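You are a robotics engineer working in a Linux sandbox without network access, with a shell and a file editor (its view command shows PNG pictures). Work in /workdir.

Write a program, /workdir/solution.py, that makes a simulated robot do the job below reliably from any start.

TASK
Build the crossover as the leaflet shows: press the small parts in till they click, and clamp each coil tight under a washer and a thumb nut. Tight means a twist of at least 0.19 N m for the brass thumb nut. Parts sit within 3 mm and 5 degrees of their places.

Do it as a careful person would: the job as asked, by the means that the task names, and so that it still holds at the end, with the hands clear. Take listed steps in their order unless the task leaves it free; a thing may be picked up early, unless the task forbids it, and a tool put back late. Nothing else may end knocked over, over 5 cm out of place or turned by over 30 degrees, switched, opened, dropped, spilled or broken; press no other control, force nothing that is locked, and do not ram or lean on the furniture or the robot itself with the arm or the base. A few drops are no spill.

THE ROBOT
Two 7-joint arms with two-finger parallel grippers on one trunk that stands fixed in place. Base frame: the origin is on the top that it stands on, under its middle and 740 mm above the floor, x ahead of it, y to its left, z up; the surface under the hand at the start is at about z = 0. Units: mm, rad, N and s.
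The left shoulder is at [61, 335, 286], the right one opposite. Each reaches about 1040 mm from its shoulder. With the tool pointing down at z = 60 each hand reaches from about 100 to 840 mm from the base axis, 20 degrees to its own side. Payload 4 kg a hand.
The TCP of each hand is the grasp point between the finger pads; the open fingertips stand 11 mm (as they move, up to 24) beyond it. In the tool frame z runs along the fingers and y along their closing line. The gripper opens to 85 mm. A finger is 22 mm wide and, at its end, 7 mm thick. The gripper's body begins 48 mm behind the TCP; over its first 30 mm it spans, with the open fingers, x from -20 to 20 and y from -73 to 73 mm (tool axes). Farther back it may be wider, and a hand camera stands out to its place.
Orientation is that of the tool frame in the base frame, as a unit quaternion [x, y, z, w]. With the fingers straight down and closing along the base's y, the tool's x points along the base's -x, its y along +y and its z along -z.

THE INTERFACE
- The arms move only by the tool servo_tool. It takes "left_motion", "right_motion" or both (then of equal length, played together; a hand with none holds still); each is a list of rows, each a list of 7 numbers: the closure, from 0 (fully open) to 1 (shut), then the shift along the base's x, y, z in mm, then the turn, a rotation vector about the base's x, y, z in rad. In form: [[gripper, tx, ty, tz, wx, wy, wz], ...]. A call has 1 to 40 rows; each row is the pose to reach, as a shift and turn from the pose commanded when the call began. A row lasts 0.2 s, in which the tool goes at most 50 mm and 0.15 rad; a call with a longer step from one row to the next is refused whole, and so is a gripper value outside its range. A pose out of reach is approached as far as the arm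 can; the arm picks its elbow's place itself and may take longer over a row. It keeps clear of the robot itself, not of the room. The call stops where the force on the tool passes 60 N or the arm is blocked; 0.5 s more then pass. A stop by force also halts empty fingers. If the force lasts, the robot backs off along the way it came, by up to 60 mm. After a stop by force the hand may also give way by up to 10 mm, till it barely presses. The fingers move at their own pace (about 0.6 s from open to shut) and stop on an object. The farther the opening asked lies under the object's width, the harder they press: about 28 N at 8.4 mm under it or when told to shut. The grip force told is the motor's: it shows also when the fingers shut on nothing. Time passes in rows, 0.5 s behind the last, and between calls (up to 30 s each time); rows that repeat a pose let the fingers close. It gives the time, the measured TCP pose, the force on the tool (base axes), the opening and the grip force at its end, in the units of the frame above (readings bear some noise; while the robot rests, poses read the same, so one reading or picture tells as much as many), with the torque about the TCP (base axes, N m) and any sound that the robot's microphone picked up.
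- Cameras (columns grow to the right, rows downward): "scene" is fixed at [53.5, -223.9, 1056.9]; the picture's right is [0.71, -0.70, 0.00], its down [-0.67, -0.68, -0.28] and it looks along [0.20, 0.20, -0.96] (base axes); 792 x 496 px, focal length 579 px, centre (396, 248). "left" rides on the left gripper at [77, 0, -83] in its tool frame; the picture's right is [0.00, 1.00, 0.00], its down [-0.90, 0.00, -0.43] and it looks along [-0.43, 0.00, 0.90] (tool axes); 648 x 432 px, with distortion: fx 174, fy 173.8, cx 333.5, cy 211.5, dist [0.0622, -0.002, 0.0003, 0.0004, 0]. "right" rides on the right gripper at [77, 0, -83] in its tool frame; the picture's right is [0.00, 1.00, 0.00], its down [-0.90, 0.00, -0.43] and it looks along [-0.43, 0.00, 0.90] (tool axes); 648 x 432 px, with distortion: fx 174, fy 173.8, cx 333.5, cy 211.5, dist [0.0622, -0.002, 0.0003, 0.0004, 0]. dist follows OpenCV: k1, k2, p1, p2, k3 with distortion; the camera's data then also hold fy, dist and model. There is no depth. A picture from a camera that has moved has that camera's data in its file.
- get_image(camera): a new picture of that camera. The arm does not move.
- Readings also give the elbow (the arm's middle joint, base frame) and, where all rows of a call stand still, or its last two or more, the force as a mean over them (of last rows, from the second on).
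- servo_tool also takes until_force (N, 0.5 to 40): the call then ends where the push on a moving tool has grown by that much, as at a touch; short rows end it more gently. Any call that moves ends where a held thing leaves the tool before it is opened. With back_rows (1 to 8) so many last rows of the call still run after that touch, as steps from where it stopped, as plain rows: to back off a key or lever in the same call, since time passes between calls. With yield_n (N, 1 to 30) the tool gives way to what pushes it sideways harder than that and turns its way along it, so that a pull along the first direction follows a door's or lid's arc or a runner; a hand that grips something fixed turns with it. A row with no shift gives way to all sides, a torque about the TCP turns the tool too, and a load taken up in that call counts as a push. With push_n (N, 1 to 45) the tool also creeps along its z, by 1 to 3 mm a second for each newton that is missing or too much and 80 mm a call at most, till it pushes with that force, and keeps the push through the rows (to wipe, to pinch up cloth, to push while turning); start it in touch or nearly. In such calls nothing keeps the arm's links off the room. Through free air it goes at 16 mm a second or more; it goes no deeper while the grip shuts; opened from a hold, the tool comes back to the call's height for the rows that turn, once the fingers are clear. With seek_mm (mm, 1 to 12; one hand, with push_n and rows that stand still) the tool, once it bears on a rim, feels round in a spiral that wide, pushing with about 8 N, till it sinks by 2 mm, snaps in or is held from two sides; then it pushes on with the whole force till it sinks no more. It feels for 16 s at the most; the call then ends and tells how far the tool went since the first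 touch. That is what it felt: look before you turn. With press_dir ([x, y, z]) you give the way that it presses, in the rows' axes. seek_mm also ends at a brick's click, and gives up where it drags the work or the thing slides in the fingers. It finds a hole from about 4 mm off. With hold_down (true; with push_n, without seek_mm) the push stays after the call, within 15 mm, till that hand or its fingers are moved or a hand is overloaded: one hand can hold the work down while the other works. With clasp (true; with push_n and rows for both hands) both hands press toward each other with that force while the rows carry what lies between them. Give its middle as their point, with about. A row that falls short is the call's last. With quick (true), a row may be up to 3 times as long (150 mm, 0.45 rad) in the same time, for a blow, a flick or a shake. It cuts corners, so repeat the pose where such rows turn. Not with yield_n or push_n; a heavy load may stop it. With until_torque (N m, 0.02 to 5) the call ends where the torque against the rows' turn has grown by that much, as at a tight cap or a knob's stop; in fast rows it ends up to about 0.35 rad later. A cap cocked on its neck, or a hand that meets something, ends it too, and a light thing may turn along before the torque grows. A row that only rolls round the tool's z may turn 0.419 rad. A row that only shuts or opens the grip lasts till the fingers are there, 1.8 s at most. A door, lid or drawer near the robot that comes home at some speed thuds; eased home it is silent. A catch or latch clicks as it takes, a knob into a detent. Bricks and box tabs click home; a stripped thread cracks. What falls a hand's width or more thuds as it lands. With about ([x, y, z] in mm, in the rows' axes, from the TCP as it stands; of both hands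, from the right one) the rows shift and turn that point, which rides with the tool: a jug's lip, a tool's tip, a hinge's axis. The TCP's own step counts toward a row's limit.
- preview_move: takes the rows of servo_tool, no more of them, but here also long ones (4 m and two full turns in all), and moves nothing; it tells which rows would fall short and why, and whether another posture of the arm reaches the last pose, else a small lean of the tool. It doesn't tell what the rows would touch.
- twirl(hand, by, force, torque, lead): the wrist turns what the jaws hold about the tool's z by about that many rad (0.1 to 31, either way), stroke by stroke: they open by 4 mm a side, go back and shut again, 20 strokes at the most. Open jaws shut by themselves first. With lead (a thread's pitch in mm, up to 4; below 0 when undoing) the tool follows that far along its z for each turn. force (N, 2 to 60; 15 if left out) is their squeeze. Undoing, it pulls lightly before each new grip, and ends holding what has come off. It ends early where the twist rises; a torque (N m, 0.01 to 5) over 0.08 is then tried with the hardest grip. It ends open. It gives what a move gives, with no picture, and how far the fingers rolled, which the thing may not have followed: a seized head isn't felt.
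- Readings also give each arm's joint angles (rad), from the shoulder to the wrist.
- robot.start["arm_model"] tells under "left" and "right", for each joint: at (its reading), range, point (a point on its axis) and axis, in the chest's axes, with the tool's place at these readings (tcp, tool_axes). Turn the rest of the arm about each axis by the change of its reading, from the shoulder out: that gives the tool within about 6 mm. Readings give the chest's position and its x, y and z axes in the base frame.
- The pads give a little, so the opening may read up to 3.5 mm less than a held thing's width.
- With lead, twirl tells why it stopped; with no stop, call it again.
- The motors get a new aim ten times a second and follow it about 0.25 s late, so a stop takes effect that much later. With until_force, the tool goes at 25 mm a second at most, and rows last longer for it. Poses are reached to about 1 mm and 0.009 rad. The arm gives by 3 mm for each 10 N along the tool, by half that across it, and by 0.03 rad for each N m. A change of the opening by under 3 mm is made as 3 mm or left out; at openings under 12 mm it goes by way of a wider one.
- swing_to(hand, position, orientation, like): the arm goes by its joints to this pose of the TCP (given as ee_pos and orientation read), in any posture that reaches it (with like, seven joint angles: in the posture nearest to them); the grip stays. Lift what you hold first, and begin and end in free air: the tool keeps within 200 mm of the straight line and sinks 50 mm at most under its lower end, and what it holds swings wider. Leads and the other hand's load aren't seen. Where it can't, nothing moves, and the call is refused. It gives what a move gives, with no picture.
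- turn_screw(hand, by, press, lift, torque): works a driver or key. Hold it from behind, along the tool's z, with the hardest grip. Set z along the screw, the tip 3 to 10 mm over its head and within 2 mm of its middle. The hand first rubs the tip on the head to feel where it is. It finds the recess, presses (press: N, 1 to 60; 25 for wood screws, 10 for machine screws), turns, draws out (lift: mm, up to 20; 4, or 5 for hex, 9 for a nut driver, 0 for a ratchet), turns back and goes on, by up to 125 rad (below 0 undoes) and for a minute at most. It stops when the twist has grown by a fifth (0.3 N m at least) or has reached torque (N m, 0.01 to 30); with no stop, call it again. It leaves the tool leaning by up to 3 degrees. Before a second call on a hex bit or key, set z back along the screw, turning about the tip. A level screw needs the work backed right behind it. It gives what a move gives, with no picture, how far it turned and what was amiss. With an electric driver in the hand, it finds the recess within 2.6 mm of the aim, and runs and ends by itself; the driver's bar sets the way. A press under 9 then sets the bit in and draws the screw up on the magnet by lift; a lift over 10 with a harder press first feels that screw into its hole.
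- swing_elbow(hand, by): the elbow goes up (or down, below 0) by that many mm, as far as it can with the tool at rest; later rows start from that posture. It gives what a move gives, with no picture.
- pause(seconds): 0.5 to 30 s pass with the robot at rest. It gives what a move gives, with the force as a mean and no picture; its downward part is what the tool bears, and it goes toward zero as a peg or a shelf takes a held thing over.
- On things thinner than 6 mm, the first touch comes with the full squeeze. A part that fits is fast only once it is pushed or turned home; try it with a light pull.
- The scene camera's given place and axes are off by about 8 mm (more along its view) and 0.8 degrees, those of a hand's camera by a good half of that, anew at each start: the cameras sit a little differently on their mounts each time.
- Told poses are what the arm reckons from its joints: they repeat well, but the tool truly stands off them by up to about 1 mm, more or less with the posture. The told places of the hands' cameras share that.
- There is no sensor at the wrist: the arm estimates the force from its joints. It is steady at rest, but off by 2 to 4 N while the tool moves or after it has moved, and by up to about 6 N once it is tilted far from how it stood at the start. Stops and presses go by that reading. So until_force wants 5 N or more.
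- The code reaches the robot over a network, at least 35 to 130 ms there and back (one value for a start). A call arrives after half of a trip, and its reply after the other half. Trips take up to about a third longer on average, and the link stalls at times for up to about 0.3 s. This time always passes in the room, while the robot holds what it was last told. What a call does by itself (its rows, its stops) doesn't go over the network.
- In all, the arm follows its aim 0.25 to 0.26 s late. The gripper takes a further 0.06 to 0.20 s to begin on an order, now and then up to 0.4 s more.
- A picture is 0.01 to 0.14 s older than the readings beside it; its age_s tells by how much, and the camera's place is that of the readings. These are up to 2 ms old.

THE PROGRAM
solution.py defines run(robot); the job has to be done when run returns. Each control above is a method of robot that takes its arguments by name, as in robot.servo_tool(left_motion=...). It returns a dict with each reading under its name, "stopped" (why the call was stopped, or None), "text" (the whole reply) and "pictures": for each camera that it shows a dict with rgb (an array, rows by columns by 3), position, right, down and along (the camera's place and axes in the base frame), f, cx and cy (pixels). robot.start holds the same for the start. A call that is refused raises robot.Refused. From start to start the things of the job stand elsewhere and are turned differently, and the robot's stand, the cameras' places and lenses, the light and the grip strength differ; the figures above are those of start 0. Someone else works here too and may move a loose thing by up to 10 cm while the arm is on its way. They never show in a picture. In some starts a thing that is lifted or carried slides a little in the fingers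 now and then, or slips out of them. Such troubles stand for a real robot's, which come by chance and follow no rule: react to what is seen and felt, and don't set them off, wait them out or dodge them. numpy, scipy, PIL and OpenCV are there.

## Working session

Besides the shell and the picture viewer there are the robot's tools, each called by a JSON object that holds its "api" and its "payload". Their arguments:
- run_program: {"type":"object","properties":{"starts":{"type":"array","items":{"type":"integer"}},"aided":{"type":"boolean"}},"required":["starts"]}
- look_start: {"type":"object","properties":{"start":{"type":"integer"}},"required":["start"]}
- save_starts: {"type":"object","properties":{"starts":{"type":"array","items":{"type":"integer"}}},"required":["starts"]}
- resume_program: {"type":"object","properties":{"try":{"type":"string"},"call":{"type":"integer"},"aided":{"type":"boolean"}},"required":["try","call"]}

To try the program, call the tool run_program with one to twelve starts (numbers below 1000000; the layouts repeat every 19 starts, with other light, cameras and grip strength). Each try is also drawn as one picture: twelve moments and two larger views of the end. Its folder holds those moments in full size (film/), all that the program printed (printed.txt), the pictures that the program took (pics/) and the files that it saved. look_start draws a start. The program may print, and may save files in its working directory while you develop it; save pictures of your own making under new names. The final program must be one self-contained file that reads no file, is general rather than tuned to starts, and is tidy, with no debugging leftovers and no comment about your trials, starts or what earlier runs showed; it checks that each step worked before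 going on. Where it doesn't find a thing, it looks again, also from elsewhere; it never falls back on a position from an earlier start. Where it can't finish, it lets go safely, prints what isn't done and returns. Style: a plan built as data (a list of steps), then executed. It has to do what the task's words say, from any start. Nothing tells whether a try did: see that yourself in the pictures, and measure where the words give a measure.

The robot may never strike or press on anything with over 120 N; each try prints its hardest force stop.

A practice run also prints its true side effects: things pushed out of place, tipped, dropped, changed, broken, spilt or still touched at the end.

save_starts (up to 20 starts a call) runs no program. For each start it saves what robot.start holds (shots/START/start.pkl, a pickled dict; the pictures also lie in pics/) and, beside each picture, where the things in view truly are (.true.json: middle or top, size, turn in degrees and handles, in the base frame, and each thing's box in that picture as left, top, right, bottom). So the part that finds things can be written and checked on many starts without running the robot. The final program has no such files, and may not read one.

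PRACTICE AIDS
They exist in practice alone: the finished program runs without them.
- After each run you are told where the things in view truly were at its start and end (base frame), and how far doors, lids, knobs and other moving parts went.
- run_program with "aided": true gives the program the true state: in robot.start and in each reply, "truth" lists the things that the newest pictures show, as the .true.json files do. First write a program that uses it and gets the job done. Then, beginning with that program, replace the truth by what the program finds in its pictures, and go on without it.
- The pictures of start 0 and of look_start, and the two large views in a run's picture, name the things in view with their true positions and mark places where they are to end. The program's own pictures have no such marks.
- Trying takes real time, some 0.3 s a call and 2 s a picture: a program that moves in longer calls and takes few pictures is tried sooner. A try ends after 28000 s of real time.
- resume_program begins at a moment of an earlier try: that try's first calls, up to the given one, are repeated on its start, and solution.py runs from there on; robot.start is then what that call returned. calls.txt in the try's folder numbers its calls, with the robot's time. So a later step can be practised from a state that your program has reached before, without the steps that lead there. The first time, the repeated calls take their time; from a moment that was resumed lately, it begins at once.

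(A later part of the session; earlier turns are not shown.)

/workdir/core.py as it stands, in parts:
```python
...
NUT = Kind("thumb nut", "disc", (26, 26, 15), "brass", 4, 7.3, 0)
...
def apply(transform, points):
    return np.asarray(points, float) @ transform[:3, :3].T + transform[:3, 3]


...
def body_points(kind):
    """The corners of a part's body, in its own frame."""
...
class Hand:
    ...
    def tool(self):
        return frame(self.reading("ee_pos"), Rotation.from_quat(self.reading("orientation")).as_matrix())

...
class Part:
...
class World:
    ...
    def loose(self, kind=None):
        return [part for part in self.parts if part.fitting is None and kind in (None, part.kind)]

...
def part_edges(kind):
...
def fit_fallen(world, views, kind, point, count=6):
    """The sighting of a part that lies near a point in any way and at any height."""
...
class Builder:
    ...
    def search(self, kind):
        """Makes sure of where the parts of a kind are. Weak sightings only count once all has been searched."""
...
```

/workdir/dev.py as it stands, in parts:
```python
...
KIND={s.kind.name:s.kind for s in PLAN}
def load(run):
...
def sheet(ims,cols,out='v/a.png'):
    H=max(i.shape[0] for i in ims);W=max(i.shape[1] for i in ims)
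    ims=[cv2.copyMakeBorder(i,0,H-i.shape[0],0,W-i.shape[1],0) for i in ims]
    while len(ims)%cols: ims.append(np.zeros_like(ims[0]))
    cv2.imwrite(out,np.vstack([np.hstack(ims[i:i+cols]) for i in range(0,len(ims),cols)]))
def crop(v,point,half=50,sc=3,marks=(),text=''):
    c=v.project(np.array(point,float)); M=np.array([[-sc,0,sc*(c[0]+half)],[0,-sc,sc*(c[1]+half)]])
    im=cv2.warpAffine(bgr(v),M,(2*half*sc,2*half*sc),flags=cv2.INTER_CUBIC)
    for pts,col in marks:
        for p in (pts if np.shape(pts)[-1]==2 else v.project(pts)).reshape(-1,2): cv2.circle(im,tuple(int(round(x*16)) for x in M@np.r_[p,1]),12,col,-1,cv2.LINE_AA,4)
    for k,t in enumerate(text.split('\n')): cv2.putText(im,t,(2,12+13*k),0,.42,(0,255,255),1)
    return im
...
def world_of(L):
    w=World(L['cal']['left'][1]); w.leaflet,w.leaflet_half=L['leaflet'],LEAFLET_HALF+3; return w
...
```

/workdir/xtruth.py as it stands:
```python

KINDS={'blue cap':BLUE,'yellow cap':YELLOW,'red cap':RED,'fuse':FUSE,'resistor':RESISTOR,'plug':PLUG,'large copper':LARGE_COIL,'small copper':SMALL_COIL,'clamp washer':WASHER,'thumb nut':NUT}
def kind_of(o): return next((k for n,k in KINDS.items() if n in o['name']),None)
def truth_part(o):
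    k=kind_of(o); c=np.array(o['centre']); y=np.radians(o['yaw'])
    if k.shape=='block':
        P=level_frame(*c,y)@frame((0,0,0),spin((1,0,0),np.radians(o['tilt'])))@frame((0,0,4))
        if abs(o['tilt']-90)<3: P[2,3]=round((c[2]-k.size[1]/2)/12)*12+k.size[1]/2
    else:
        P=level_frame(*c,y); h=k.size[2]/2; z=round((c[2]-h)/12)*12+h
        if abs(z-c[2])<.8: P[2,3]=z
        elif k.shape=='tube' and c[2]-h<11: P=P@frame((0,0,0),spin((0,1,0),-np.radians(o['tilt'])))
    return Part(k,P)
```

```bash
cd /workdir && cat > t77.py <<'E'
import re,sys,glob
for f in sorted(sum([glob.glob(f'runs/{r}*/trace.txt') for r in sys.argv[1:]],[])):
    L=open(f).read().split('\n')
    for i,l in enumerate(L):
        if 'GOAL thumb nut' in l:
            g=eval(l[l.index('['):]); out=[]; 
            for m in L[i+1:i+16]:
                if 'TROUBLE' in m: out.append(m[8:]); break
                p=re.search(r'-> \[(.*?)\] j7 \S+ w (\S+)',m)
                if not p: continue
                p,w=[float(x) for x in p[1].split()],p[2]
                if 'feel_in' in m: out.append(f'{p[2]-g[2]:.1f}'+('T' if 'stopped' in m else ''))
                elif 'go<screw_on' in m: out.append(f'off {((p[0]-g[0])**2+(p[1]-g[1])**2)**.5:.1f}')
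                elif 'fingers rolled' in m: out.append(f'w{w} '+m[m.index("'fingers rolled'"):][18:23]); 
                elif 'is_tight' in m: break
            c=[x for x in L[i-4:i] if 'CARRIED' in x]
            print(f[5:-10],c and c[0].split('nut')[1][:24],' '.join(out))
E
python3 t77.py 041 040 03; sed -n '/^def measure_carried/,/^def [a-z]/p' src/57_parts.py src/58_fallen.py
```

```text
030_start43  [0. 0. 0.] true[-0.  -0 6.0T 6.0T
030_start43  [0. 0. 0.] true[0.  0.1 5.1T 5.1T
030_start44  [0. 0. 0.] true[-1.4  0 6.3T 6.3T
030_start46  [0. 0. 0.] true[-2.   0 6.5T 6.5T
030_start46  [0. 0. 0.] true[ 0.1  0 6.0T 6.0T
030_start47  [0. 0. 0.] true[ 0.9  0 3.3T 3.2T
030_start48  [0. 0. 0.] true[-2.2  0 6.1T 5.9T
030_start48  [0. 0. 0.] true[-1.1  0 5.8T 5.4T
030_start49  [0. 0. 0.] true[-1.   0 5.8T 5.8T
030_start49  [0. 0. 0.] true[ 0.1 -0 6.6T 6.6T
030_start51  [0. 0. 0.] true[ 0.3 -0 5.0T 5.0T
030_start51  [0. 0. 0.] true[-0.6 -0 5.8T 5.7T
030_start52  [0. 0. 0.] true[-0.1  0 5.8T 5.8T
030_start53  [ 0.4 -0.   2.8] true[- -1.5 25.5
031_start54  [0. 0. 0.] None 5.3T 5.2T off 0.2 off 0.5 w38.9 16.05 off 0.4 w38.9 15.70 off 0.9 w39.3 5.812
031_start54  [0. 0. 0.] None 5.8T 5.8T off 0.3 off 0.5 w38.4 16.23 off 0.4 w38.4 15.70 off 1.2 w38.4 5.62,
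031_start55  [0. 0. 0.] None 5.6T 5.6T off 0.1 off 0.1 w38.9 15.70 off 0.2 w38.4 15.70 off 0.2 w38.4 6.51,
031_start55  [0. 0. 0.] None 6.0T 5.9T off 0.5 off 0.4 w38.4 16.23 off 0.4 w38.4 15.70 off 0.9 w38.4 5.62,
031_start57  [0. 0. 0.] None 5.9T 5.9T off 0.1 off 0.3 w38.4 16.40 off 0.3 w37.9 15.70 off 1.0 w38.4 5.725
031_start57  [0. 0. 0.] None 6.9T 6.8T off 0.5 off 0.4 w38.4 16.05 off 1.1 w38.4 15.70 off 0.6 w38.4 5.62,
031_start58  [0. 0. 0.] None 6.0T 6.0T off 0.3 off 0.3 w38.8 16.05 off 0.9 w38.8 15.70 off 1.3 w39.6 5.585
031_start58  [0. 0. 0.] None 6.3T 6.3T off 0.5 off 0.6 w38.8 16.05 off 1.6 w38.8 15.70 off 1.3 w39.2 5.777
031_start59  [0. 0. 0.] None 6.1T 6.0T off 0.4 off 0.4 w38.8 16.75 off 0.4 w38.4 15.70 off 0.2 w38.4 5.166
031_start59  [0. 0. 0.] None 5.8T 5.7T off 0.3 off 0.9 w38.8 16.05 off 1.0 w38.8 15.70 off 0.7 w39.2 5.812
031_start60  [0. 0. 0.] None 5.9T 5.8T off 0.3 off 0.2 w38.9 16.23 off 0.8 w38.4 15.70 off 0.6 w38.4 5.62,
031_start60  [0. 0. 0.] None 5.0T 4.9T off 0.3 off 0.0 w38.9 16.23 off 0.2 w38.9 15.70 off 0.4 w39.7 6.493
031_start61  [0. 0. 0.] None 5.8T 5.8T off 0.2 off 0.3 w38.4 16.05 off 0.4 w38.4 15.70 off 0.3 w38.4 5.603
031_start61  [0. 0. 0.] None 6.0T 6.0T off 0.4 off 0.3 w38.4 16.05 off 1.1 w38.4 15.70 off 1.4 w38.4 6.301
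031_start62  [0. 0. 0.] None 5.3T 5.3T off 0.4 off 0.4 w38.8 15.88 off 0.4 w38.8 15.70 off 0.1 w39.3 6.51,
031_start62  [0. 0. 0.] None 5.5T 5.5T off 0.1 off 0.3 w38.4 16.05 off 0.8 w38.4 15.70 off 0.6 w38.4 10.45
031_start63  [0. 0. 0.] None 5.8T 5.8T off 0.4 off 0.5 w38.8 16.05 off 0.2 w38.4 15.70 off 0.5 w38.4 5.62,
031_start63  [0.3 0.  2.5] None 6.5T 6.4T off 0.5 off 0.5 w38.4 16.05 off 0.8 w38.4 15.70 off 1.1 w38.4 5.62,
031_start64  [0. 0. 0.] None 5.7T 5.7T off 0.2 off 0.1 w38.9 16.40 off 0.2 w38.9 15.70 off 0.5 w39.1 5.603
031_start64  [0.4 0.  2.8] None 6.0T 5.9T off 0.2 off 0.2 w38.4 16.05 off 0.4 w38.4 15.70 off 0.5 w38.4 5.62,
031_start65  [0. 0. 0.] None 5.2T 5.3T off 0.4 off 0.4 w38.1 15.88 off 1.1 w38.1 15.70 off 1.1 w38.1 5.952
033_start70  [0. 0. 0.] true[ 0.6  0 6.4T 5.7T
033_start70  [0. 0. 0.] true[-2.2  0 -0.3
033_start72  [0. 0. 0.] true[-0.   0 5.2T 5.2T
033_start72  [0. 0. 0.] true[-0.9 -0 6.0T 5.9T
033_start73  [0. 0. 0.] true[-0.2 -0 5.6T 5.6T
033_start73  [0. 0. 0.] true[-0.5  0 4.9T 4.6T
033_start74  [0. 0. 0.] true[-0.6 -0 5.6T 5.6T
033_start74  [0. 0. 0.] true[ 0.1 -0 5.8T 5.8T
033_start75  [0. 0. 0.] true[-1.5 -0 5.3T 4.8T
033_start75  [0. 0. 0.] true[-1.   0 4.2T 4.2T
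034_start80  [0. 0. 0.] None 6.1T 6.1T off 0.4 off 0.5 w38.4 16.05 off 0.5 w38.4 15.70 off 0.3 w38.0 5.62,
034_start80  [0. 0. 0.] None 6.0T 6.0T off 0.2 off 0.3 w38.4 16.05 off 0.7 w38.4 15.70 off 0.5 w38.4 5.707
034_start81  [0. 0. 0.] None 5.9T 5.9T off 0.3 off 0.3 w38.9 15.88 off 0.6 w38.9 15.70 off 0.3 w39.2 6.51,
034_start81  [0. 0. 0.] None 4.5T 4.4T off 0.3 off 0.4 w38.1 16.05 off 0.9 w38.1 15.70 off 0.1 w38.1 5.69,
034_start82  [0. 0. 0.] None 5.5T 5.5T off 0.1 off 0.1 w38.7 16.05 off 0.5 w38.7 15.70 off 0.1 w39.2 5.585
034_start82  [0. 0. 0.] None 6.4T 6.4T off 0.2 off 0.2 w38.4 16.05 off 0.7 w38.4 15.70 off 0.3 w38.4 6.283
034_start83  [0. 0. 0.] None 5.1T 5.1T off 0.1 off 0.2 w38.9 16.40 off 0.5 w38.9 15.70 off 0.1 w39.5 5.62,
034_start83  [0. 0. 0.] None 5.4T 5.4T off 0.4 off 0.8 w38.4 16.05 off 0.6 w38.4 15.70 off 0.2 w38.4 5.62,
034_start84  [0. 0. 0.] None 7.2T 7.2T off 0.6 off 0.6 w38.4 15.88 off 1.2 w38.4 15.70 off 0.8 w38.4 5.707
034_start84  [0. 0. 0.] None 6.0T 6.0T off 0.5 off 0.6 w38.4 16.23 off 0.3 w38.0 15.70 off 0.2 w38.4 5.603
034_start85  [0. 0. 0.] None 5.8T 5.8T off 0.1 off 0.4 w38.4 16.58 off 0.7 w38.4 15.70 off 0.3 w38.4 5.603
034_start85  [0. 0. 0.] None 5.8T 5.8T off 0.2 off 1.1 w38.8 16.23 off 0.7 w38.8 15.70 off 0.6 w38.4 5.62,
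034_start86  [0. 0. 0.] None 5.5T 5.5T off 0.3 off 0.3 w38.4 16.58 off 0.4 w38.4 15.70 off 0.4 w38.4 5.62,
034_start86  [0. 0. 0.] None 6.0T 5.9T off 0.0 off 0.1 w38.4 16.05 off 0.6 w38.1 15.70 off 1.0 w38.4 5.62,
034_start87  [0. 0. 0.] None 6.6T 6.6T off 0.1 off 0.1 w38.7 16.58 off 0.4 w38.5 15.70 off 1.1 w38.5 5.62,
034_start87  [0. 0. 0.] None 5.8T 5.8T off 0.3 off 0.3 w38.7 16.23 off 0.5 w38.7 15.70 off 0.3 w39.5 6.283
034_start88  [0. 0. 0.] None 5.9T 5.9T off 0.3 off 0.3 w38.9 16.05 off 0.3 w38.9 15.70 off 0.5 w38.9 5.585
034_start88  [0. 0. 0.] None 5.9T 5.9T off 0.1 off 0.2 w38.9 16.75 off 0.4 w38.9 15.53 off 0.4 w39.2 5.603
034_start89  [0. 0. 0.] None 5.6T 5.6T off 0.7 off 0.6 w38.5 16.23 off 0.5 w38.1 15.70 off 0.2 w38.1 5.62,
034_start89  [0. 0. 0.] None 6.4T 6.4T off 0.6 off 0.6 w38.5 16.05 off 0.3 w38.5 15.70 off 0.9 w38.5 5.62,
034_start90  [0. 0. 0.] None 6.1T 6.1T off 0.2 off 0.2 w38.4 16.75 off 0.6 w38.4 15.70 off 0.3 w38.4 5.166
034_start90  [0. 0. 0.] None 6.1T 6.1T off 0.2 off 0.1 w38.4 16.05 off 0.7 w38.4 15.70 off 0.6 w38.4 5.62,
034_start91  [0. 0. 0.] None 5.5T 5.5T off 0.3 off 0.1 w38.4 15.70 off 0.2 w38.4 15.70 off 1.2 w38.4 6.51,
034_start91  [0. 0. 0.] None 5.3T 5.3T off 0.2 off 0.2 w38.4 16.40 off 0.8 w38.4 15.70 off 0.8 w38.4 5.603
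040_start102  [0. 0. 0.] None 7.5T 7.4T 9.4 7.3T 7.3T off 2.7 off 2.7 w38.4 16.40 off 1.4 w38.4 15.70 off 0.9 w38.4 6.51,
040_start102  [0. 0. 0.] None 7.0T 7.0T off 0.3 off 0.3 w38.4 16.05 off 0.5 w38.4 15.70 off 0.9 w38.4 5.62,
040_start106  [0. 0. 0.] None 5.7T 5.7T off 0.2 off 0.2 w39.3 16.58 off 0.7 w38.4 15.70 off 0.6 w38.4 5.62,
040_start106  [0. 0. 0.] None 5.7T 5.7T off 0.4 off 0.4 w38.8 16.23 off 0.1 w38.8 15.70 off 0.4 w39.3 6.301
041_start112  [0. 0. 0.] None 5.3T 5.3T off 0.1 off 0.2 w38.8 15.70 off 0.4 w38.4 15.70 off 0.5 w38.0 6.51,
041_start112  [0. 0. 0.] None 4.8T 4.8T off 0.1 off 0.1 w38.4 16.23 off 0.2 w38.4 15.70 off 0.3 w38.0 5.62,
041_start113  [0. 0. 0.] None 5.6T 5.6T off 0.1 off 0.1 w38.4 16.05 off 0.2 w38.4 15.70 off 0.4 w38.4 5.707
041_start113  [0. 0. 0.] None 5.6T 5.6T off 0.2 off 0.2 w38.8 16.05 off 0.6 w39.2 15.70 off 0.7 w38.0 5.62,
041_start114  [0. 0. 0.] None 5.7T 5.7T off 0.2 off 0.2 w38.3 16.40 off 0.2 w38.3 15.70 off 0.7 w38.3 5.603
041_start114  [0. 0. 0.] None 5.3T 5.3T off 0.1 off 0.1 w38.0 16.05 off 0.5 w38.0 15.70 off 1.0 w38.0 5.62,
041_start115  [0. 0. 0.] None 6.2T 6.2T off 0.1 off 0.1 w38.8 16.05 off 0.3 w38.8 15.70 off 0.2 w39.3 6.056
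041_start115  [0. 0. 0.] None 6.2T 6.2T off 0.4 off 0.5 w38.8 16.05 off 1.2 w38.4 15.70 off 0.3 w38.1 5.603
041_start117  [0. 0. 0.] None 4.9T 4.9T off 0.2 off 0.2 w38.4 16.23 off 0.1 w38.4 15.70 off 0.3 w38.4 5.725
041_start117  [0. 0. 0.] None 5.8T 5.8T off 0.3 off 0.7 w38.8 16.23 off 0.7 w38.8 15.70 off 0.8 w38.8 5.62,
041_start118  [0. 0. 0.] None 6.8T 6.8T off 0.2 off 0.2 w38.4 16.05 off 0.4 w38.4 15.70 off 0.4 w38.4 5.62,
041_start118  [0. 0. 0.] None 6.1T 5.8T off 0.3 off 0.3 w38.4 16.05 off 0.4 w38.4 15.70 off 1.1 w38.4 6.301
041_start119  [0. 0. 0.] None 6.9T 6.9T off 0.4 off 0.4 w38.8 15.88 off 0.6 w38.8 15.70 off 0.9 w38.4 5.603
041_start119  [0. 0. 0.] None 6.7T 6.7T off 0.2 off 0.1 w38.8 16.40 off 0.4 w38.8 15.70 off 0.6 w39.2 5.603
041_start120  [0. 0. 0.] None 5.6T 5.6T off 0.1 off 0.2 w38.6 16.05 off 0.4 w38.2 15.70 off 0.9 w38.2 5.62,
041_start120  [0. 0. 0.] None 5.7T 5.7T off 0.4 off 1.1 w37.8 16.05 off 0.5 w38.2 15.70 off 0.9 w37.8 6.301
041_start121  [0. 0. 0.] None 5.7T 5.7T off 0.3 off 0.1 w38.9 16.40 off 0.8 w38.9 15.70 off 0.4 w39.2 5.62,
041_start121  [0. 0. 0.] None 5.8T 5.7T off 0.6 off 0.5 w38.0 16.05 off 1.2 w38.0 15.70 off 0.8 w38.0 5.62,
041_start122  [0. 0. 0.] None 6.3T 6.3T off 0.4 off 0.4 w38.4 15.88 off 0.4 w38.4 15.70 off 0.5 w38.4 5.829
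041_start122  [0. 0. 0.] None 5.0T 5.0T off 0.4 off 0.3 w38.4 16.23 off 0.3 w38.4 15.70 off 0.3 w38.4 5.603
041_start123  [0. 0. 0.] None 6.9T 6.8T off 0.1 off 7.0 w0.0 0.0,  the thumb nut has come off its stud
def measure_carried(view, kind, held):
    """A carried part's frame in the fingers, which is new only where the picture clearly shows that it has slid.
    The picture gives the line of sight to the part, which has most likely come to that line by sinking."""
    place = view.tool @ held
    across = unit(np.cross(view.tool[:3, 1], place[:3, 3] - view.eye))
    way = across * (1, 1, 10)
    sinking = np.r_[place[:3, :3].T @ unit(way) * -np.sign(way[2]), 0, 0, 0]
    firm = fit_part([view], kind, place, [0.8 * sinking])[0]
    score, slid = fit_part([view], kind, place @ nudge(4 * sinking), [2.4 * sinking])
    return inverse(view.tool) @ slid if score > firm + 0.15 else held


# ---------------------------------------------------------------- finding a part that may lie in any way

LEAD, SURE = 0.5, 0.7  # the scores that are worth a close look, and that end a search
FLAT = 0.06  # what speaks for lying flat on the bench rather than nearly so
LOOKALIKES = {"white": ("blue", "yellow", "red", "green", "brass"), "copper": ("coil", "yellow", "brass"),
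              "brass": ("coil", "yellow", "white")}  # the other parts on which a colour may show


def outline_of(view, points):
```

```bash
cd /workdir && cat > t78.py <<'E'
from dev import *
L,vs=load('041_start123'); V={v.call:v for v in vs}; print([c for c in V if 445<c<530])
ims=[]
for c,p in ((453,(189,60,8)),(462,(245,27,8)),(464,(245,27,8)),(485,(245,27,8)),(493,None),(503,(341,177,20)),(528,(341,177,20))):
    v=V[min(V,key=lambda k:abs(k-c))]
    if p is None: p=(v.tool@v.held)[:3,3]; mk=[(apply(v.tool@v.held,body_points(NUT)),(0,0,255))]
    else: mk=[]
    ims.append(crop(v,p,60,4,mk,f'{v.call}'))
sheet(ims,4)
E
python3 t78.py
```

```text
[453, 462, 464, 466, 469, 471, 473, 475, 477, 479, 481, 485, 493, 503, 505, 507, 509, 511, 513, 515, 517, 519, 521, 528]
```

View /workdir/v/a.png

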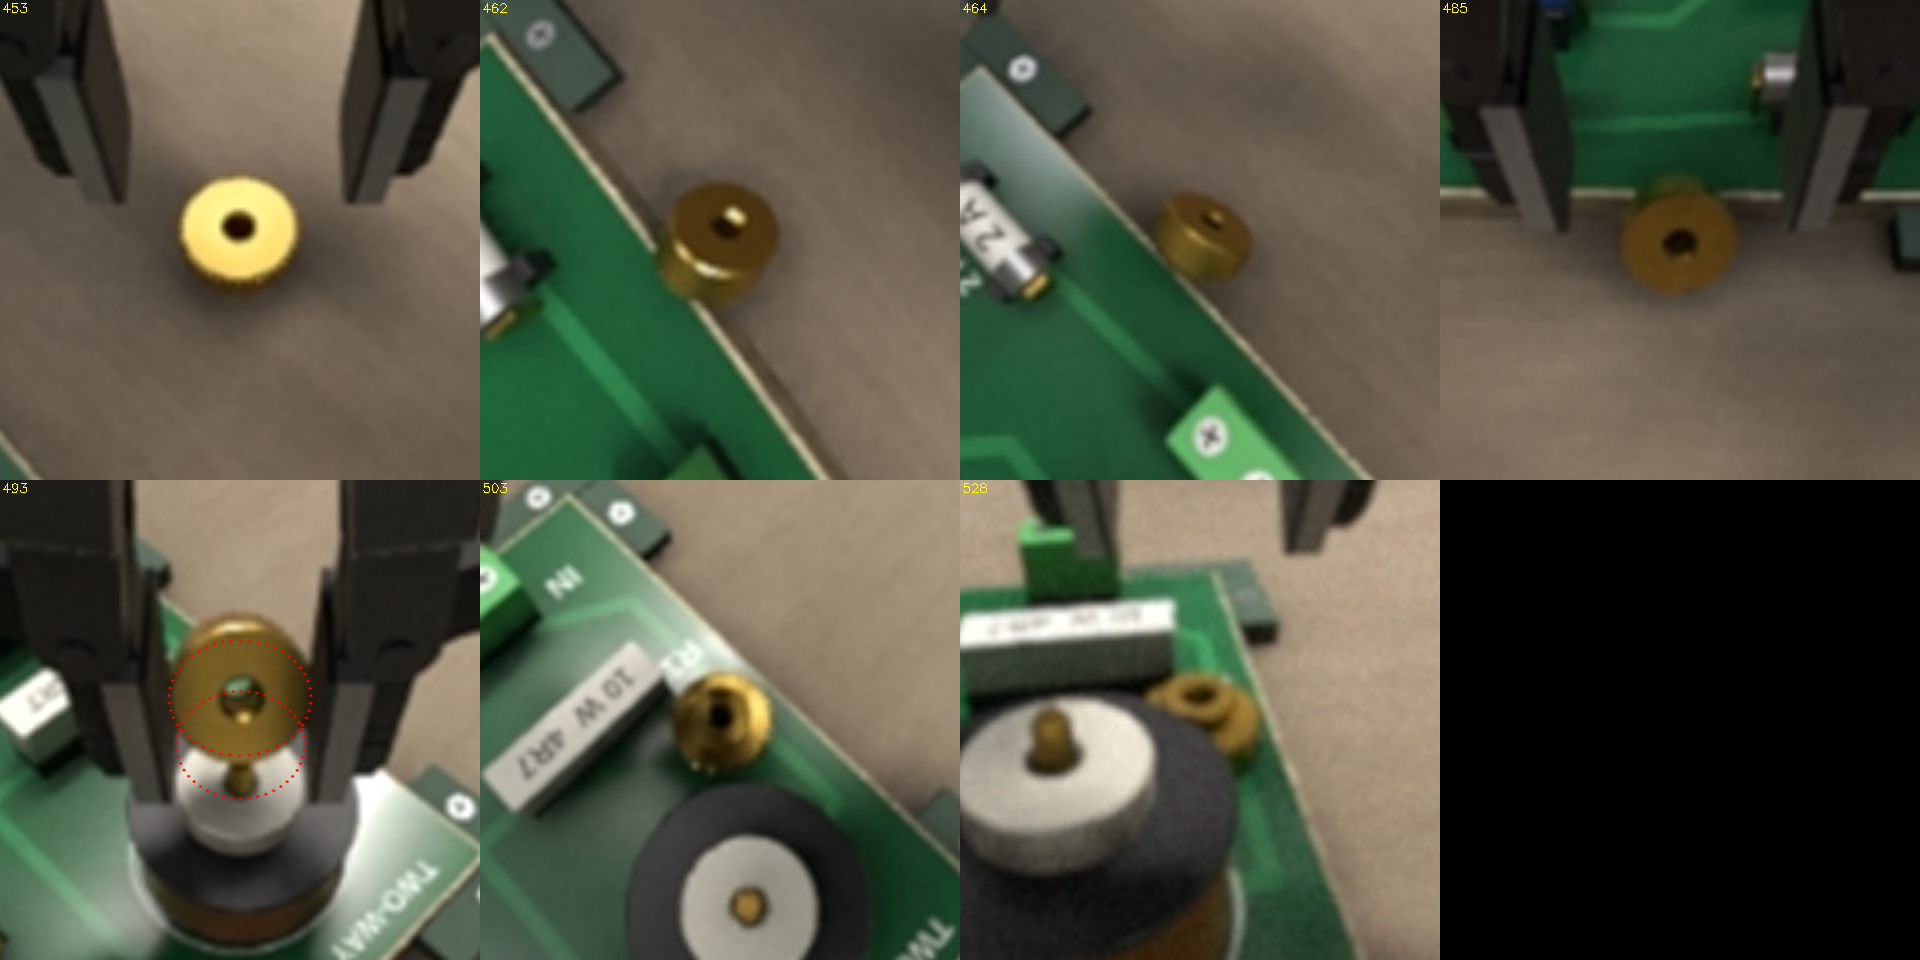

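```bash
cd /workdir && cat src/58_fallen.py
```

```text
# ---------------------------------------------------------------- finding a part that may lie in any way

LEAD, SURE = 0.5, 0.7  # the scores that are worth a close look, and that end a search
FLAT = 0.06  # what speaks for lying flat on the bench rather than nearly so
LOOKALIKES = {"white": ("blue", "yellow", "red", "green", "brass"), "copper": ("coil", "yellow", "brass"),
              "brass": ("coil", "yellow", "white")}  # the other parts on which a colour may show


def outline_of(view, points):
    return cv2.convexHull(view.project(points).round().astype(np.int32))


def unexplained(world, view, colour):
    """A view's map of a colour, without the hand, the leaflet's foot and the known parts that may show it."""
    foot, top = np.array(LEAFLET_PROFILE[:2])
    strip = [(x, *point) for x in (-27, 27) for point in (foot, foot + 0.3 * (top - foot))]
    known = [apply(world.leaflet @ frame((x, 0, 0)), strip) for x in range(-189, 190, 54)]
    known += [apply(part.place, body_points(part.kind)) for part in world.parts
              if part.kind.colour in (colour, *LOOKALIKES.get(colour, ()))]
    values = view.colours[colour] * view.open_mask
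    for points in known:
        cv2.fillConvexPoly(values, outline_of(view, points), 0)
    return values.astype(np.float32) / 255


def traces(world, views, kind, colour):
    """The points at which the views agree on an unexplained patch of a colour, the strongest first."""
    step, heights = 3, np.arange(8, 49, 8)
    ground = world.ground(step)
    maps = [np.sqrt(cv2.GaussianBlur(unexplained(world, view, colour), (0, 0), 1)) for view in views]
    plans = []
    for points in (ground + z * UP for z in heights):
        total, weights = 0, 0.2
        for view, values in zip(views, maps):
            way, pixels = (view.eye - points) / 200, view.project(points)
            weight = view.sample(pixels, view.open_mask) * way[..., 2] ** 3 / np.linalg.norm(way, axis=2) ** 5
            total, weights = total + weight * view.sample(pixels, values), weights + weight
        plans.append(cv2.GaussianBlur(total / weights, (0, 0), sum(kind.size[1:]) / 6 / step))
    best = np.max(plans, axis=0)
    peaks = (best > 0.25) & (best == cv2.dilate(best, np.ones((11, 11), np.uint8)))
    points = ground[peaks] + heights[np.argmax(plans, axis=0)[peaks], None] * UP
    return list(points[np.argsort(-best[peaks])])


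@functools.cache
def attitudes(kind):
    """Turns that are spread over all the ways in which a fallen part may come to rest."""
    pitches = {"tube": (0, 1, 2, 4), "block": (0, 1, 4), "disc": range(9 if kind == NUT else 5)}[kind.shape]
    angles = grid(np.arange(0, 16, 0.8), pitches, (0, 2, 4, 6) if kind.pitch else [0]) * np.pi / 8
    return Rotation.from_euler("ZYX", angles).as_matrix()


def filling(views, maps, kind, place, middles):
    """How well the maps fill a part's outline and end there, with the part moved to each of these middles."""
    scores = []
    for view, values in zip(views, maps):
        centre = view.project(place[:3, 3]).round().astype(np.int32)
        outline = outline_of(view, apply(place, body_points(kind))) - centre
        reach = min(np.abs(outline).max() + 5, 150)
        inner = cv2.fillConvexPoly(np.zeros((2 * reach + 1,) * 2, np.float32), outline + reach, 1)
        rim = cv2.dilate(inner, np.ones((9, 9), np.uint8)) - inner
        window = cv2.getRectSubPix(values, (2 * reach + 81,) * 2, centre.tolist())
        response = cv2.matchTemplate(window, inner / inner.sum() - 0.7 * rim / (rim.sum() + 1), cv2.TM_CCORR)
        scores.append(view.sample(view.project(middles)[None] - centre + 40, response)[0])
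    return np.mean(scores, axis=0)


def rough_places(world, views, maps, kind, point, count):
    """The few unlike places near a point at which a part's outline is filled best."""
    shifts = np.arange(-15, 16, 3)
    middles = point * (1, 1, 0) + grid(shifts, shifts, np.arange(6, 55, 3))
    room, ranked = middles[:, 2] - world.support(middles) + kind.size[0] / 4, []
    for turn in attitudes(kind):
        sunk = room + underside(kind, frame((0, 0, 0), turn)) < 0
        scores = filling(views, maps, kind, frame(point, turn), middles) - sunk
        ranked.append((scores.max() + 2 * FLAT * (abs(turn[2]).max() > 0.99), frame(middles[scores.argmax()], turn)))
    places, corners = [], body_points(kind)
    for _, place in sorted(ranked, key=lambda pair: -pair[0]):
        if all(cdist(apply(place, corners), apply(other, corners)).min(axis=1).max() > 4 for other in places):
            places.append(place)
        if len(places) == count:
            break
    return places


def can_lie(world, part):
    """Whether a part would rest on something there, and not be inside the furniture or another part."""
    edges = with_radius(apply(part.place, part_edges(part.kind)[:, 0]), 0)
    return (Obstacles(world.solids() + [BENCH_TOP]).clearance(edges) < 7 and not overlaps(part, world.parts)
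            and Obstacles(world.furniture() + [BENCH_TOP]).clearance(with_radius([part.middle], 0)) > 2)


def pins_sunk(world, kind, place):
    tips = apply(place, pin_points(kind))
    return kind.pitch > 0 and (tips[:, 2] - world.support(tips)).max() < -4


def fit_fallen(world, views, kind, point, count=6):
    """The sighting of a part that lies near a point in any way and at any height."""
    maps = [unexplained(world, view, kind.colour) for view in views]
    if kind.colour == "coil":  # its dark faces are like much else, its copper isn't
        copper = [unexplained(world, view, "copper") for view in views]
        maps = [np.maximum(*pair) for pair in zip(maps, copper)]
    free = moves_of(kind, np.eye(3), [3] * 3, [0.2] * 3)

    def best_fit(places):
        return max((fit_part(views, kind, place, free) for place in places), key=lambda fit: fit[0])

    score, place = best_fit(rough_places(world, views, maps, kind, point, count))
    rolls = range(4) if kind.pitch else (0, 2) if kind == NUT else [0]
    rolled = [place @ nudge([0, 0, 0, roll * np.pi / 2, 0, 0]) for roll in rolls]
    score, place = best_fit([other for other in rolled if not pins_sunk(world, kind, other)] or rolled)
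    place = min((place @ nudge(np.r_[0, 0, 0, angle * round_axis(kind)]) for angle in np.arange(0, np.pi, 0.02)),
                key=lambda turned: abs(turned[2, 1]))
    flat = levelled(place)
    flat[2, 3] += world.support(flat[:3, 3]) - underside(kind, flat)
    flat_score, flat = fit_part(views, kind, flat, sliding(kind, flat, 3, 0.1))
    if flat_score + FLAT > score:
        score, part = flat_score + FLAT, Part(kind, flat, awkward=world.on_board(flat[:3, 3]))
    else:
        part = Part(kind, place, awkward=True)
    score += 0.5 * filling(views, maps, kind, part.place, [part.middle])[0]
    if kind.colour == "coil":
        score += 3 * min(filling(views, copper, kind, part.place, [part.middle])[0], 0.15) - 0.1
    return Sighting(score * can_lie(world, part), part)


def leads(world, views, kind):
    """Where the views show something that may be a missing part of this kind, the likeliest first."""
    hidden, points = world.screens(), []
    known = [part.middle for part in world.parts if part.kind.colour == kind.colour]
    sources = [traces(world, views, kind, colour) for colour in [kind.colour] + ["copper"] * (kind.colour == "coil")]
    for source in sources + [[part.middle for part in guesses(world, views, [kind])]]:
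        fresh = (point for point in source if best_views(views, kind, frame(point), hidden)
                 and all(np.linalg.norm(point - other) > 18 for other in points + known))
        points.extend(itertools.islice(fresh, 7))
    found = [fit_fallen(world, best_views(views, kind, frame(point), hidden), kind, point, 2) for point in points]
    return [part.middle for score, part in sorted(found, key=lambda seen: -seen.score) if score > LEAD]
```

```bash
cd /workdir && cat src/57_parts.py
```

```text
# ---------------------------------------------------------------- finding the parts

Sighting = namedtuple("Sighting", "score part")
PLAN_STEP = 2.5
STILL_THERE, SEEN = 0.3, 0.4  # the scores that confirm a known part and add a new one
DOUBTED, UNSEEN = 0.42, 1.5  # the scores of a known part that isn't confirmed, and of one out of view


def bench_colour(views, board):
    points = apply(board, np.vstack([grid(range(-260, -150, 6), range(-150, 60, 6), [0]),
                                     grid(range(-150, 260, 6), range(-200, -125, 6), [0])]))
    samples = []
    for view in views:
        pixels = view.project(points)[None]
        samples.append(view.sample(pixels)[view.sample(pixels, view.open_mask) > 0])
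    samples = np.vstack(samples) + 1
    return np.median(samples / samples[:, 1:2], axis=0) * np.median(samples[:, 1])


def plan_view(views, points, names, hidden=None, widest=1.05):
    """Some colour maps at a grid of points, blended from the views that see them most steeply."""
    total, weights = np.zeros((*points.shape[:2], len(names)), np.float32), np.full(points.shape[:2], 1e-6)
    for view in views:
        steepness = unit(view.eye - points)[..., 2]
        inside = steepness > np.cos(widest)
        if not inside.any():
            continue
        window = np.ix_(inside.any(axis=1), inside.any(axis=0))
        pixels = view.project(points[window])
        weight = view.sample(pixels, view.open_mask) * (inside * steepness ** 6)[window]
        if hidden:
            some = points[window][::4, ::4]
            free = hidden.in_sight(view.eye, some.reshape(-1, 3) + 5 * UP).reshape(some.shape[:2])
            weight *= cv2.resize(free.astype(np.float32), weight.shape[::-1]) > 0.99
        total[window] += np.dstack([view.share_of(name, pixels) * weight for name in names])
        weights[window] += weight
    return dict(zip(names, np.moveaxis(total / weights[..., None].astype(np.float32), 2, 0)))


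def match_shape(plan, reach, outside, yaws):
    """For each point of a plan view, how well a shape stands out from its rim there, and at which yaw."""
    cells = np.ceil(reach / PLAN_STEP + 4) * PLAN_STEP
    patch = plan_points(np.eye(4), (-cells, cells + 1), (-cells, cells + 1), 0, PLAN_STEP)
    scores = []
    for yaw in yaws:
        distance = outside(patch @ spin(UP, yaw))
        inner, rim = distance < 0, (distance > 2) & (distance < 9)
        scores.append(cv2.filter2D(plan, -1, (inner / inner.sum() - rim / rim.sum()).astype(np.float32)))
    return np.max(scores, axis=0), np.asarray(yaws)[np.argmax(scores, axis=0)]


def find_leaflet(world, views):
    """The frame of the standing leaflet, from the white margin along its foot; None if it isn't seen."""
    def outside(points):
        return np.where(points[..., 1] > 10, 99, np.maximum(np.abs(points[..., 0]) - LEAFLET_HALF, -points[..., 1]))

    points = plan_points(world.board, (-400, 400), (92, 270), 0, PLAN_STEP)
    plan = plan_view(views, points, ["plain"], widest=1.25)["plain"]
    scores, yaws = match_shape(plan, LEAFLET_HALF, outside, np.arange(-0.3, 0.3, 0.01))
    best = np.unravel_index(scores.argmax(), scores.shape)
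    foot = frame(points[best], world.board[:3, :3] @ spin(UP, yaws[best]))
    return foot @ frame((0, -LEAFLET_PROFILE[0][0] - 4, 0)) if scores[best] > 0.3 else None


def prism_edges(corners, low, high):
    """Rows for points on an upright prism's edges: place, stretch of edge, and the normals of the two faces."""
    sides = np.roll(corners, -1, axis=0) - corners
    normals = unit(np.cross(sides, UP))
    lines = [(corner + z * UP, side, normal, up * UP)
             for corner, side, normal in zip(corners, sides, normals) for z, up in ((low, -1), (high, 1))]
    lines += [(corner + low * UP, (high - low) * UP, before, after)
              for corner, before, after in zip(corners, np.roll(normals, 1, axis=0), normals)]
    rows = []
    for start, stretch, *faces in lines:
        count = int(np.ceil(np.linalg.norm(stretch) / 3))
        rows += [(start + stretch * (k + 0.5) / count, stretch / count, *faces) for k in range(count)]
    return np.array(rows)


@functools.cache
def part_edges(kind):
    x, y, z = np.array(kind.size) / 2
    if kind.shape == "block":
        return prism_edges(np.array([(-x, -y, 0), (x, -y, 0), (x, y, 0), (-x, y, 0)]), -z, z)
    if kind.shape == "tube":
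        bands = [(point * y + side * (x - FUSE_CAP) * UP, np.cross(UP, point) * 2, point, point)
                 for point in ring(1, 0, 24) for side in (-1, 1) if kind == FUSE]
        return np.array([*prism_edges(ring(y, 0, 24), -x, x), *bands])[..., ::-1]
    hole = [(point * HOLE_RADIUS + side * z * UP, np.cross(UP, point) * 4, side * UP, side * UP)
            for point in ring(1, 0, 16) for side in (-1, 1)]
    return np.vstack([prism_edges(ring(x, 0, 40), -z + NUT_HUB * (kind == NUT), z), hole])


def visible_lines(kind, eye):
    """What an eye in a part's frame sees of it: points, their stretches, ways outward and kinds of line."""
    points, stretches, first, second = np.moveaxis(part_edges(kind), 1, 0)
    facing = [((eye - points) * face).sum(axis=1) > 0 for face in (first, second)]
    outline = facing[0] ^ facing[1]
    shown = outline | facing[0] & facing[1] & (np.abs((first * second).sum(axis=1) - 0.75) > 0.245)
    lines = [points[shown], stretches[shown], (first + second)[shown], np.where(outline, "outline", "crease")[shown]]
    if kind.pitch:
        pins = np.vstack([pin_points(kind, out) for out in (2.5, 4, 5.5, 7)])
        pins = pins[Obstacles([solid_round(body_points(kind) * 1.1, ALL_ROUND)]).in_sight(eye, pins)]
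        more = [pins, np.tile(3 * UP, (len(pins), 1)), pins * (1, 0, 0), np.full(len(pins), "pin")]
        lines = [np.concatenate(pair) for pair in zip(lines, more)]
    return lines


def line_evidence(view, kind, place, moves, reach):
    """For each line of a part in a view: its weight, how it shifts with the moves, and the evidence across it."""
    points, stretches, outward, sorts = visible_lines(kind, apply(inverse(place), view.eye))
    pixels = view.project(apply(place, points))
    along = 10 * (view.project(apply(place, points + stretches / 10)) - pixels)
    lengths = np.linalg.norm(along, axis=1) + 1e-6
    along /= lengths[:, None]
    across = along[:, ::-1] * (1, -1)
    across *= np.sign(((view.project(apply(place, points + outward / 10)) - pixels) * across).sum(axis=1))[:, None]
    shifts = np.array([10 * ((view.project(apply(place @ nudge(move / 10), points)) - pixels) * across).sum(axis=1)
                       for move in moves])
    span = int(4 * reach * np.abs(shifts).sum(axis=0).max().clip(0, 40)) + 16
    line = pixels[:, None] + across[:, None] * np.arange(-span, span + 1)[:, None] / 4
    shade = np.sqrt(sum(view.sample(line + k * along[:, None]) for k in (-0.8, 0, 0.8)) / 3)
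    shade = cv2.GaussianBlur(shade, (9, 1), 1.5)
    colour = view.share_of(kind.colour, line)

    def beside(values, by):
        return np.roll(values, by, axis=1), np.roll(values, -by, axis=1)

    step = np.linalg.norm(np.subtract(*beside(shade, 2)), axis=2)
    step = step / (step + 1.0)
    evidence = 2 * (step - cv2.GaussianBlur(step, (33, 1), 8))
    inside, outside = beside(cv2.blur(colour, (9, 1)), 6)
    evidence += 0.7 * (inside - outside) * (sorts == "outline")[:, None]
    contrasts = [shade - side for side in (shade, *beside(shade, 7))]
    ridge = np.linalg.norm(np.median(contrasts, axis=0), axis=2)
    evidence = np.where((sorts == "pin")[:, None], 3 * ridge / (ridge + 0.6) - 1, evidence)
    clear = cv2.erode(view.sample(line, view.open_mask), np.ones((1, 13), np.uint8))
    return lengths * clear[:, span], shifts, evidence * clear


def fit_part(views, kind, place, moves):
    """Moves a part, by up to these moves in its own frame, till its lines match; gives the score and the place."""
    moves = np.array(moves, float)
    tries = grid(*[np.linspace(-1, 1, {1: 21, 2: 15, 3: 11, 4: 7}.get(len(moves), 5))] * len(moves))
    for reach in (1, 0.3, 0.1):
        total, weight = np.zeros(len(tries)), 1e-6
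        for view in views:
            weights, shifts, evidence = line_evidence(view, kind, place, moves, reach)
            index = np.clip(4 * reach * tries @ shifts + evidence.shape[1] / 2, 0, evidence.shape[1] - 1).astype(int)
            total += evidence[np.arange(len(weights)), index] @ weights
            weight += weights.sum()
        place = place @ nudge(reach * tries[total.argmax()] @ moves)
    return total.max() / weight, place


def moves_of(kind, axes, shifts, turns):
    """Shifts along and turns about these axes in a part's frame, without those that wouldn't show."""
    moves = [np.r_[by * axis, 0, 0, 0] for axis, by in zip(axes, shifts) if by]
    return moves + [np.r_[0, 0, 0, by * axis] for axis, by in zip(axes, turns)
                    if by and abs(axis @ round_axis(kind)) < 0.9]


def best_views(views, kind, place, hidden):
    """The few views that show a part at this place best."""
    corners, ranked = apply(place, body_points(kind)), []
    for view in views:
        way = view.eye - place[:3, 3]
        share, detail = view.sample(view.project(corners)[None], view.open_mask).mean(), way[2] / (way @ way)
        central = -unit(way) @ (view.tool @ view.mount)[:3, 2] > 0.6
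        if central and share > 0.6 and detail > 1 / 650 and hidden.in_sight(view.eye, place[None, :3, 3] + 8 * UP)[0]:
            ranked.append((share ** 3 * detail, view))
    ranked.sort(key=lambda pair: -pair[0])
    return [view for rank, view in ranked[:3] if rank > 0.3 * ranked[0][0]]


def guesses(world, views, kinds):
    """Where the plan view shows the colour and the outline of a part that lies the usual way: rough parts."""
    ground, names = world.ground(PLAN_STEP), sorted({kind.colour for kind in kinds})
    plans = {z: plan_view(views, ground + z * UP, names, world.screens()) for z in (10, 22)}
    for kind in kinds:
        half = np.abs(lying_turn(kind)) @ kind.size / 2

        def outside(points):
            if kind.shape == "disc":
                return np.linalg.norm(points, axis=2) - half[0]
            return (np.abs(points) - half)[..., :2].max(axis=2)

        plan = plans[10 if half[2] < 10 else 22][kind.colour]
        yaws = np.arange(1 if kind.shape == "disc" else 12) * np.pi / 12
        scores, yaws = match_shape(plan, np.hypot(*half[:2]), outside, yaws)
        peaks = (scores > 0.35) & (scores == cv2.dilate(scores, np.ones((11, 11), np.uint8)))
        for point, yaw in zip(ground[peaks], yaws[peaks]):
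            for flip in (0, np.pi) if kind.pitch else [0]:
                turn = world.board[:3, :3] @ spin(UP, yaw + flip) @ lying_turn(kind)
                yield Part(kind, frame(point + half[2] * UP, turn))


def sliding(kind, place, shift, turn=0.0):
    """The moves of a part that stays on what it lies on."""
    return moves_of(kind, place[:3, :3], (shift, shift, 0), (0, 0, turn))


def sight(views, part, hidden):
    """The score and the place of the best fit near a part's place; None if no view shows that place.
    The views may disagree by the little that the arms misjudge."""
    views = best_views(views, part.kind, part.place, hidden)
    if not views:
        return None
    place = fit_part(views, part.kind, part.place, sliding(part.kind, part.place, 6, 0.2))[1]
    scores = [fit_part([view], part.kind, place, sliding(part.kind, place, 2))[0] for view in views]
    return np.average(scores, weights=(3, 2, 1)[:len(views)]), place


def overlaps(part, others):
    core = with_radius(apply(part.place, part_balls(part.kind)[:, :3] * 0.6), 0)
    return any(np.linalg.norm(other.middle - part.middle) < 60 and Obstacles([other.solid()]).clearance(core) < 0
               for other in others)


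def best_reading(found, kinds):
    """From scored parts that may overlap, those that together explain the most, at most one for each wanted kind."""
    sites = []
    for score, part in sorted(found, key=lambda pair: -pair[0]):
        site = next((site for site in sites if overlaps(part, [site[0][1]])), None)
        if site is None:
            sites.append(site := [])
        site.append((score, part))
    # A fuse's outline also fits on a resistor, but not the other way round.
    sites = [[pair for pair in site if pair[1].kind != FUSE or all(part.kind != RESISTOR for _, part in site)]
             for site in sites]
    table = [[next((pair for pair in site if pair[1].kind == kind), (0, None)) for site in sites] for kind in kinds]
    gains = np.array([[max(0, score - 0.2) for score, _ in row] for row in table]).reshape(len(kinds), len(sites))
    return [table[row][column][1] for row, column in zip(*linear_sum_assignment(-gains)) if gains[row, column]]


def update_parts(world, views, skip=None):
    """Takes in what these views show: known parts are followed or put in doubt, and new ones are added
    that lie the usual way beside the board. No new parts are looked for of the colour to skip."""
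    hidden, found = world.screens(), []

    def in_the_open(place):
        return hidden.clearance(with_radius([place[:3, 3]], 0)) > 2 and not world.on_board(place[:3, 3])

    for part in world.loose():
        seen = None if part.awkward else sight(views, part, hidden)
        if seen is None:
            found.append(Sighting(DOUBTED if part.doubted else UNSEEN, part))
        elif seen[0] > STILL_THERE:
            part.place, part.doubted = seen[1], False
            found.append(Sighting(seen[0] + 0.04, part))
        else:
            part.doubted = True
            found.append(Sighting(DOUBTED, part))
    for part in guesses(world, views, dict.fromkeys(step.kind for step in PLAN if step.kind.colour != skip)):
        seen = in_the_open(part.place) and sight(views, part, hidden)
        if seen and seen[0] > SEEN and in_the_open(seen[1]):
            leans = np.ptp(world.support(apply(seen[1], 0.8 * body_points(part.kind)))) > 0
            found.append(Sighting(seen[0], Part(part.kind, seen[1], awkward=leans, doubted=leans)))
    world.parts = [part for part in world.parts if part.fitting]
    world.parts += best_reading(found, list(world.missing().elements()))


def measure_carried(view, kind, held):
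    """A carried part's frame in the fingers, which is new only where the picture clearly shows that it has slid.
    The picture gives the line of sight to the part, which has most likely come to that line by sinking."""
    place = view.tool @ held
    across = unit(np.cross(view.tool[:3, 1], place[:3, 3] - view.eye))
    way = across * (1, 1, 10)
    sinking = np.r_[place[:3, :3].T @ unit(way) * -np.sign(way[2]), 0, 0, 0]
    firm = fit_part([view], kind, place, [0.8 * sinking])[0]
    score, slid = fit_part([view], kind, place @ nudge(4 * sinking), [2.4 * sinking])
    return inverse(view.tool) @ slid if score > firm + 0.15 else held
```

```bash
cd /workdir && cat > t79.py <<'E'
import re,sys,glob,numpy as np
for f in sorted(sum([glob.glob(f'runs/{r}*/trace.txt') for r in sys.argv[1:]],[])):
    L=open(f).read().split('\n')
    for i,l in enumerate(L):
        if 'TROUBLE' in l and 'slipped' in l:
            m=L[i-1]; p=re.search(r'-> \[(.*?)\]',m); p=np.array([float(x) for x in p[1].split()])
            q=re.search(r'-> \[(.*?)\]',L[i-2]); q=q and np.array([float(x) for x in q[1].split()])[:3].round()
            nx=next((x for x in L[i:] if 'pick ' in x and ' at ' in x),''); a=re.search(r'at \[(.*?)\]',nx); a=a and np.array([float(x) for x in a[1].split()])
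            ins=[x.split()[-12:] for x in L[i:i+400] if 'INSPECT' in x][:1]
            print(f[5:-10],l[12:30].replace(' slipped',''),m.split()[4][:28],q,p[:3].round(),'->',a,a is not None and round(np.linalg.norm((a-p[:3])[:2])),'awk' if ins and 'awk' in ins[0] else '')
E
python3 t79.py 02 031 034 040 041
```

```text
024_start19 terminal plug slip swing<drive<carry<lay_down<r [316. 101.  98.] [324.  61. 111.] -> [323.  90.  21.] 29 
024_start24 terminal plug slip swing<drive<carry<lay_down<t [ 231. -112.   97.] [ 222. -102.   97.] -> [ 223. -103.    8.] 2 
024_start24 terminal plug slip swing<drive<carry<lay_down<r [337.  21.  99.] [345. -17. 138.] -> [ 335. -121.   16.] 105 
025_start31 terminal plug slip swing<drive<carry<over_seat [ 301. -350.   95.] [ 238. -378.  142.] -> None False 
025_start32 terminal plug slip swing<drive<carry<over_seat [136. -69.  97.] [191. -44.  98.] -> [186. 128.   8.] 172 
025_start34 small coil swing<drive<carry<over_seat [334. 453. 100.] [359. 434. 101.] -> [314. 384.  10.] 67 
025_start38 yellow capacitor s swing<drive<carry<lay_down<t [ 239. -347.  102.] [ 219. -337.  103.] -> [ 217. -338.   10.] 2 
025_start38 yellow capacitor s swing<drive<carry<over_seat [ 216. -339.  104.] [ 361. -192.  105.] -> [ 337. -153.   22.] 46 
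025_start38 red capacitor slip swing<drive<carry<over_seat [ 482. -259.  105.] [482. -79. 105.] -> [505.   6.  13.] 88 
025_start39 red capacitor slip swing<drive<carry<over_seat [ 218. -339.  105.] [446. -27. 106.] -> [507. -28.  13.] 61 
025_start40 thumb nut  swing<drive<carry<over_seat [205. 314. 100.] [205. 314. 100.] -> [204. 317.   8.] 3 
031_start56 terminal plug slip go<drive<carry<over_seat [ 567. -367.   61.] [ 566. -367.   97.] -> [ 560. -236.    8.] 131 
031_start58 small coil swing<drive<carry<over_seat [182. 237. 100.] [277. 180. 102.] -> [242. 156.  10.] 42 
031_start59 terminal plug slip swing<drive<carry<over_seat [ 318. -268.   97.] [ 318. -269.   98.] -> [ 331. -272.    8.] 14 
031_start60 blue capacitor sli swing<drive<carry<over_seat [ 287. -176.  101.] [321.   7. 103.] -> [299.  -9.  20.] 27 
031_start62 small coil rise<pick<make_move [155. 332.  30.] [155. 332.  66.] -> [150. 331.  10.] 5 
031_start63 yellow capacitor s swing<drive<carry<over_seat [ 462. -273.  103.] [ 456. -106.  103.] -> [ 483. -151.   10.] 52 
031_start64 yellow capacitor s swing<drive<carry<over_seat [ 477. -286.  103.] [ 480. -220.  103.] -> [ 472. -251.   22.] 32 
031_start64 yellow capacitor s swing<drive<carry<over_seat [ 473. -252.  103.] [420. -12. 103.] -> [412. -71.  22.] 60 
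031_start65 terminal plug slip swing<drive<carry<lay_down<m [ 246. -362.   61.] [ 218. -335.   76.] -> [ 234. -344.   13.] 18 
041_start113 blue capacitor sli swing<drive<carry<over_seat [ 563. -327.  102.] [ 501. -242.  138.] -> [ 537. -217.    8.] 43 
041_start113 blue capacitor sli swing<drive<carry<lay_down<m [ 523. -226.  106.] [ 527. -230.   93.] -> [ 546. -219.    8.] 22 
041_start114 large coil swing<drive<carry<over_seat [206.  45. 102.] [207.  45. 102.] -> [206.  45.  13.] 1 
041_start116 terminal plug slip go<drive<carry<over_seat [220. -12.  61.] [220. -13.  97.] -> [221.   3.   7.] 16 
041_start116 small coil swing<drive<carry<over_seat [562. 437. 100.] [441. 411. 167.] -> None False 
041_start117 terminal plug slip swing<drive<carry<lay_down<m [ 542. -287.   84.] [ 454. -307.  156.] -> [ 373. -318.    8.] 82 
041_start123 blue capacitor sli swing<drive<carry<over_seat [ 344. -181.  102.] [ 353. -138.  101.] -> [ 281. -172.   20.] 80 
041_start123 terminal plug slip swing<drive<carry<lay_down<m [ 605. -275.   97.] [ 548. -219.  142.] -> [ 553. -221.    8.] 5 
041_start123 thumb nut  swing<drive<carry<over_seat [190.  60. 101.] [190.  60. 101.] -> [245.  27.   8.] 65 
```

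```bash
cd /workdir && cat > t80.py <<'E'
from dev import *
import core
L,vs=load('041_start123'); V={v.call:v for v in vs}
w=world_of(L); v=V[473]
w.parts=[]
for n,p,f in v.parts:
    q=Part(KIND[n],p); q.fitting=f; w.parts.append(q)
print([(p.kind.name,p.middle) for p in w.loose()])
views=[V[c] for c in (473,475,477,479,481)]
fp=core.fit_part
def spy(views,kind,place,moves):
    s,p=fp(views,kind,place,moves); print(len(moves),round(s,2),p[:3,3],p[:3,2]); return s,p
core.fit_part=spy
s=fit_fallen(w,views,NUT,np.array([245,27,11.])); print(s.score,s.part.middle,s.part.awkward)
sheet([crop(v,s.part.middle,40,5,[(apply(s.part.place,part_edges(NUT)[:,0]),(0,0,255))]) for v in views],5)
E
python3 t80.py
```

```text
[('thumb nut', array([471.36, 419.31,   7.5 ]))]
5 0.28 [247.63  28.16  10.65] [1.   0.04 0.06]
5 0.22 [245.68  27.95  10.67] [ 0.94  0.34 -0.08]
5 0.21 [248.61  25.74  13.23] [-0.92  0.36 -0.13]
5 0.3 [244.27  26.79   9.29] [0.03 0.11 0.99]
5 0.27 [245.89  27.55  12.36] [ 0.99  0.12 -0.07]
5 0.17 [244.68  29.1    6.15] [ 0.53  0.81 -0.27]
5 0.31 [244.51  27.01   9.1 ] [-0.01  0.09  1.  ]
5 0.31 [244.21  27.86  13.4 ] [ 0.1  -0.15 -0.98]
2 0.23 [244.98  28.03   7.5 ] [-0.  0. -1.]
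0.6561614622978957 [244.21  27.86  13.4 ] True
```

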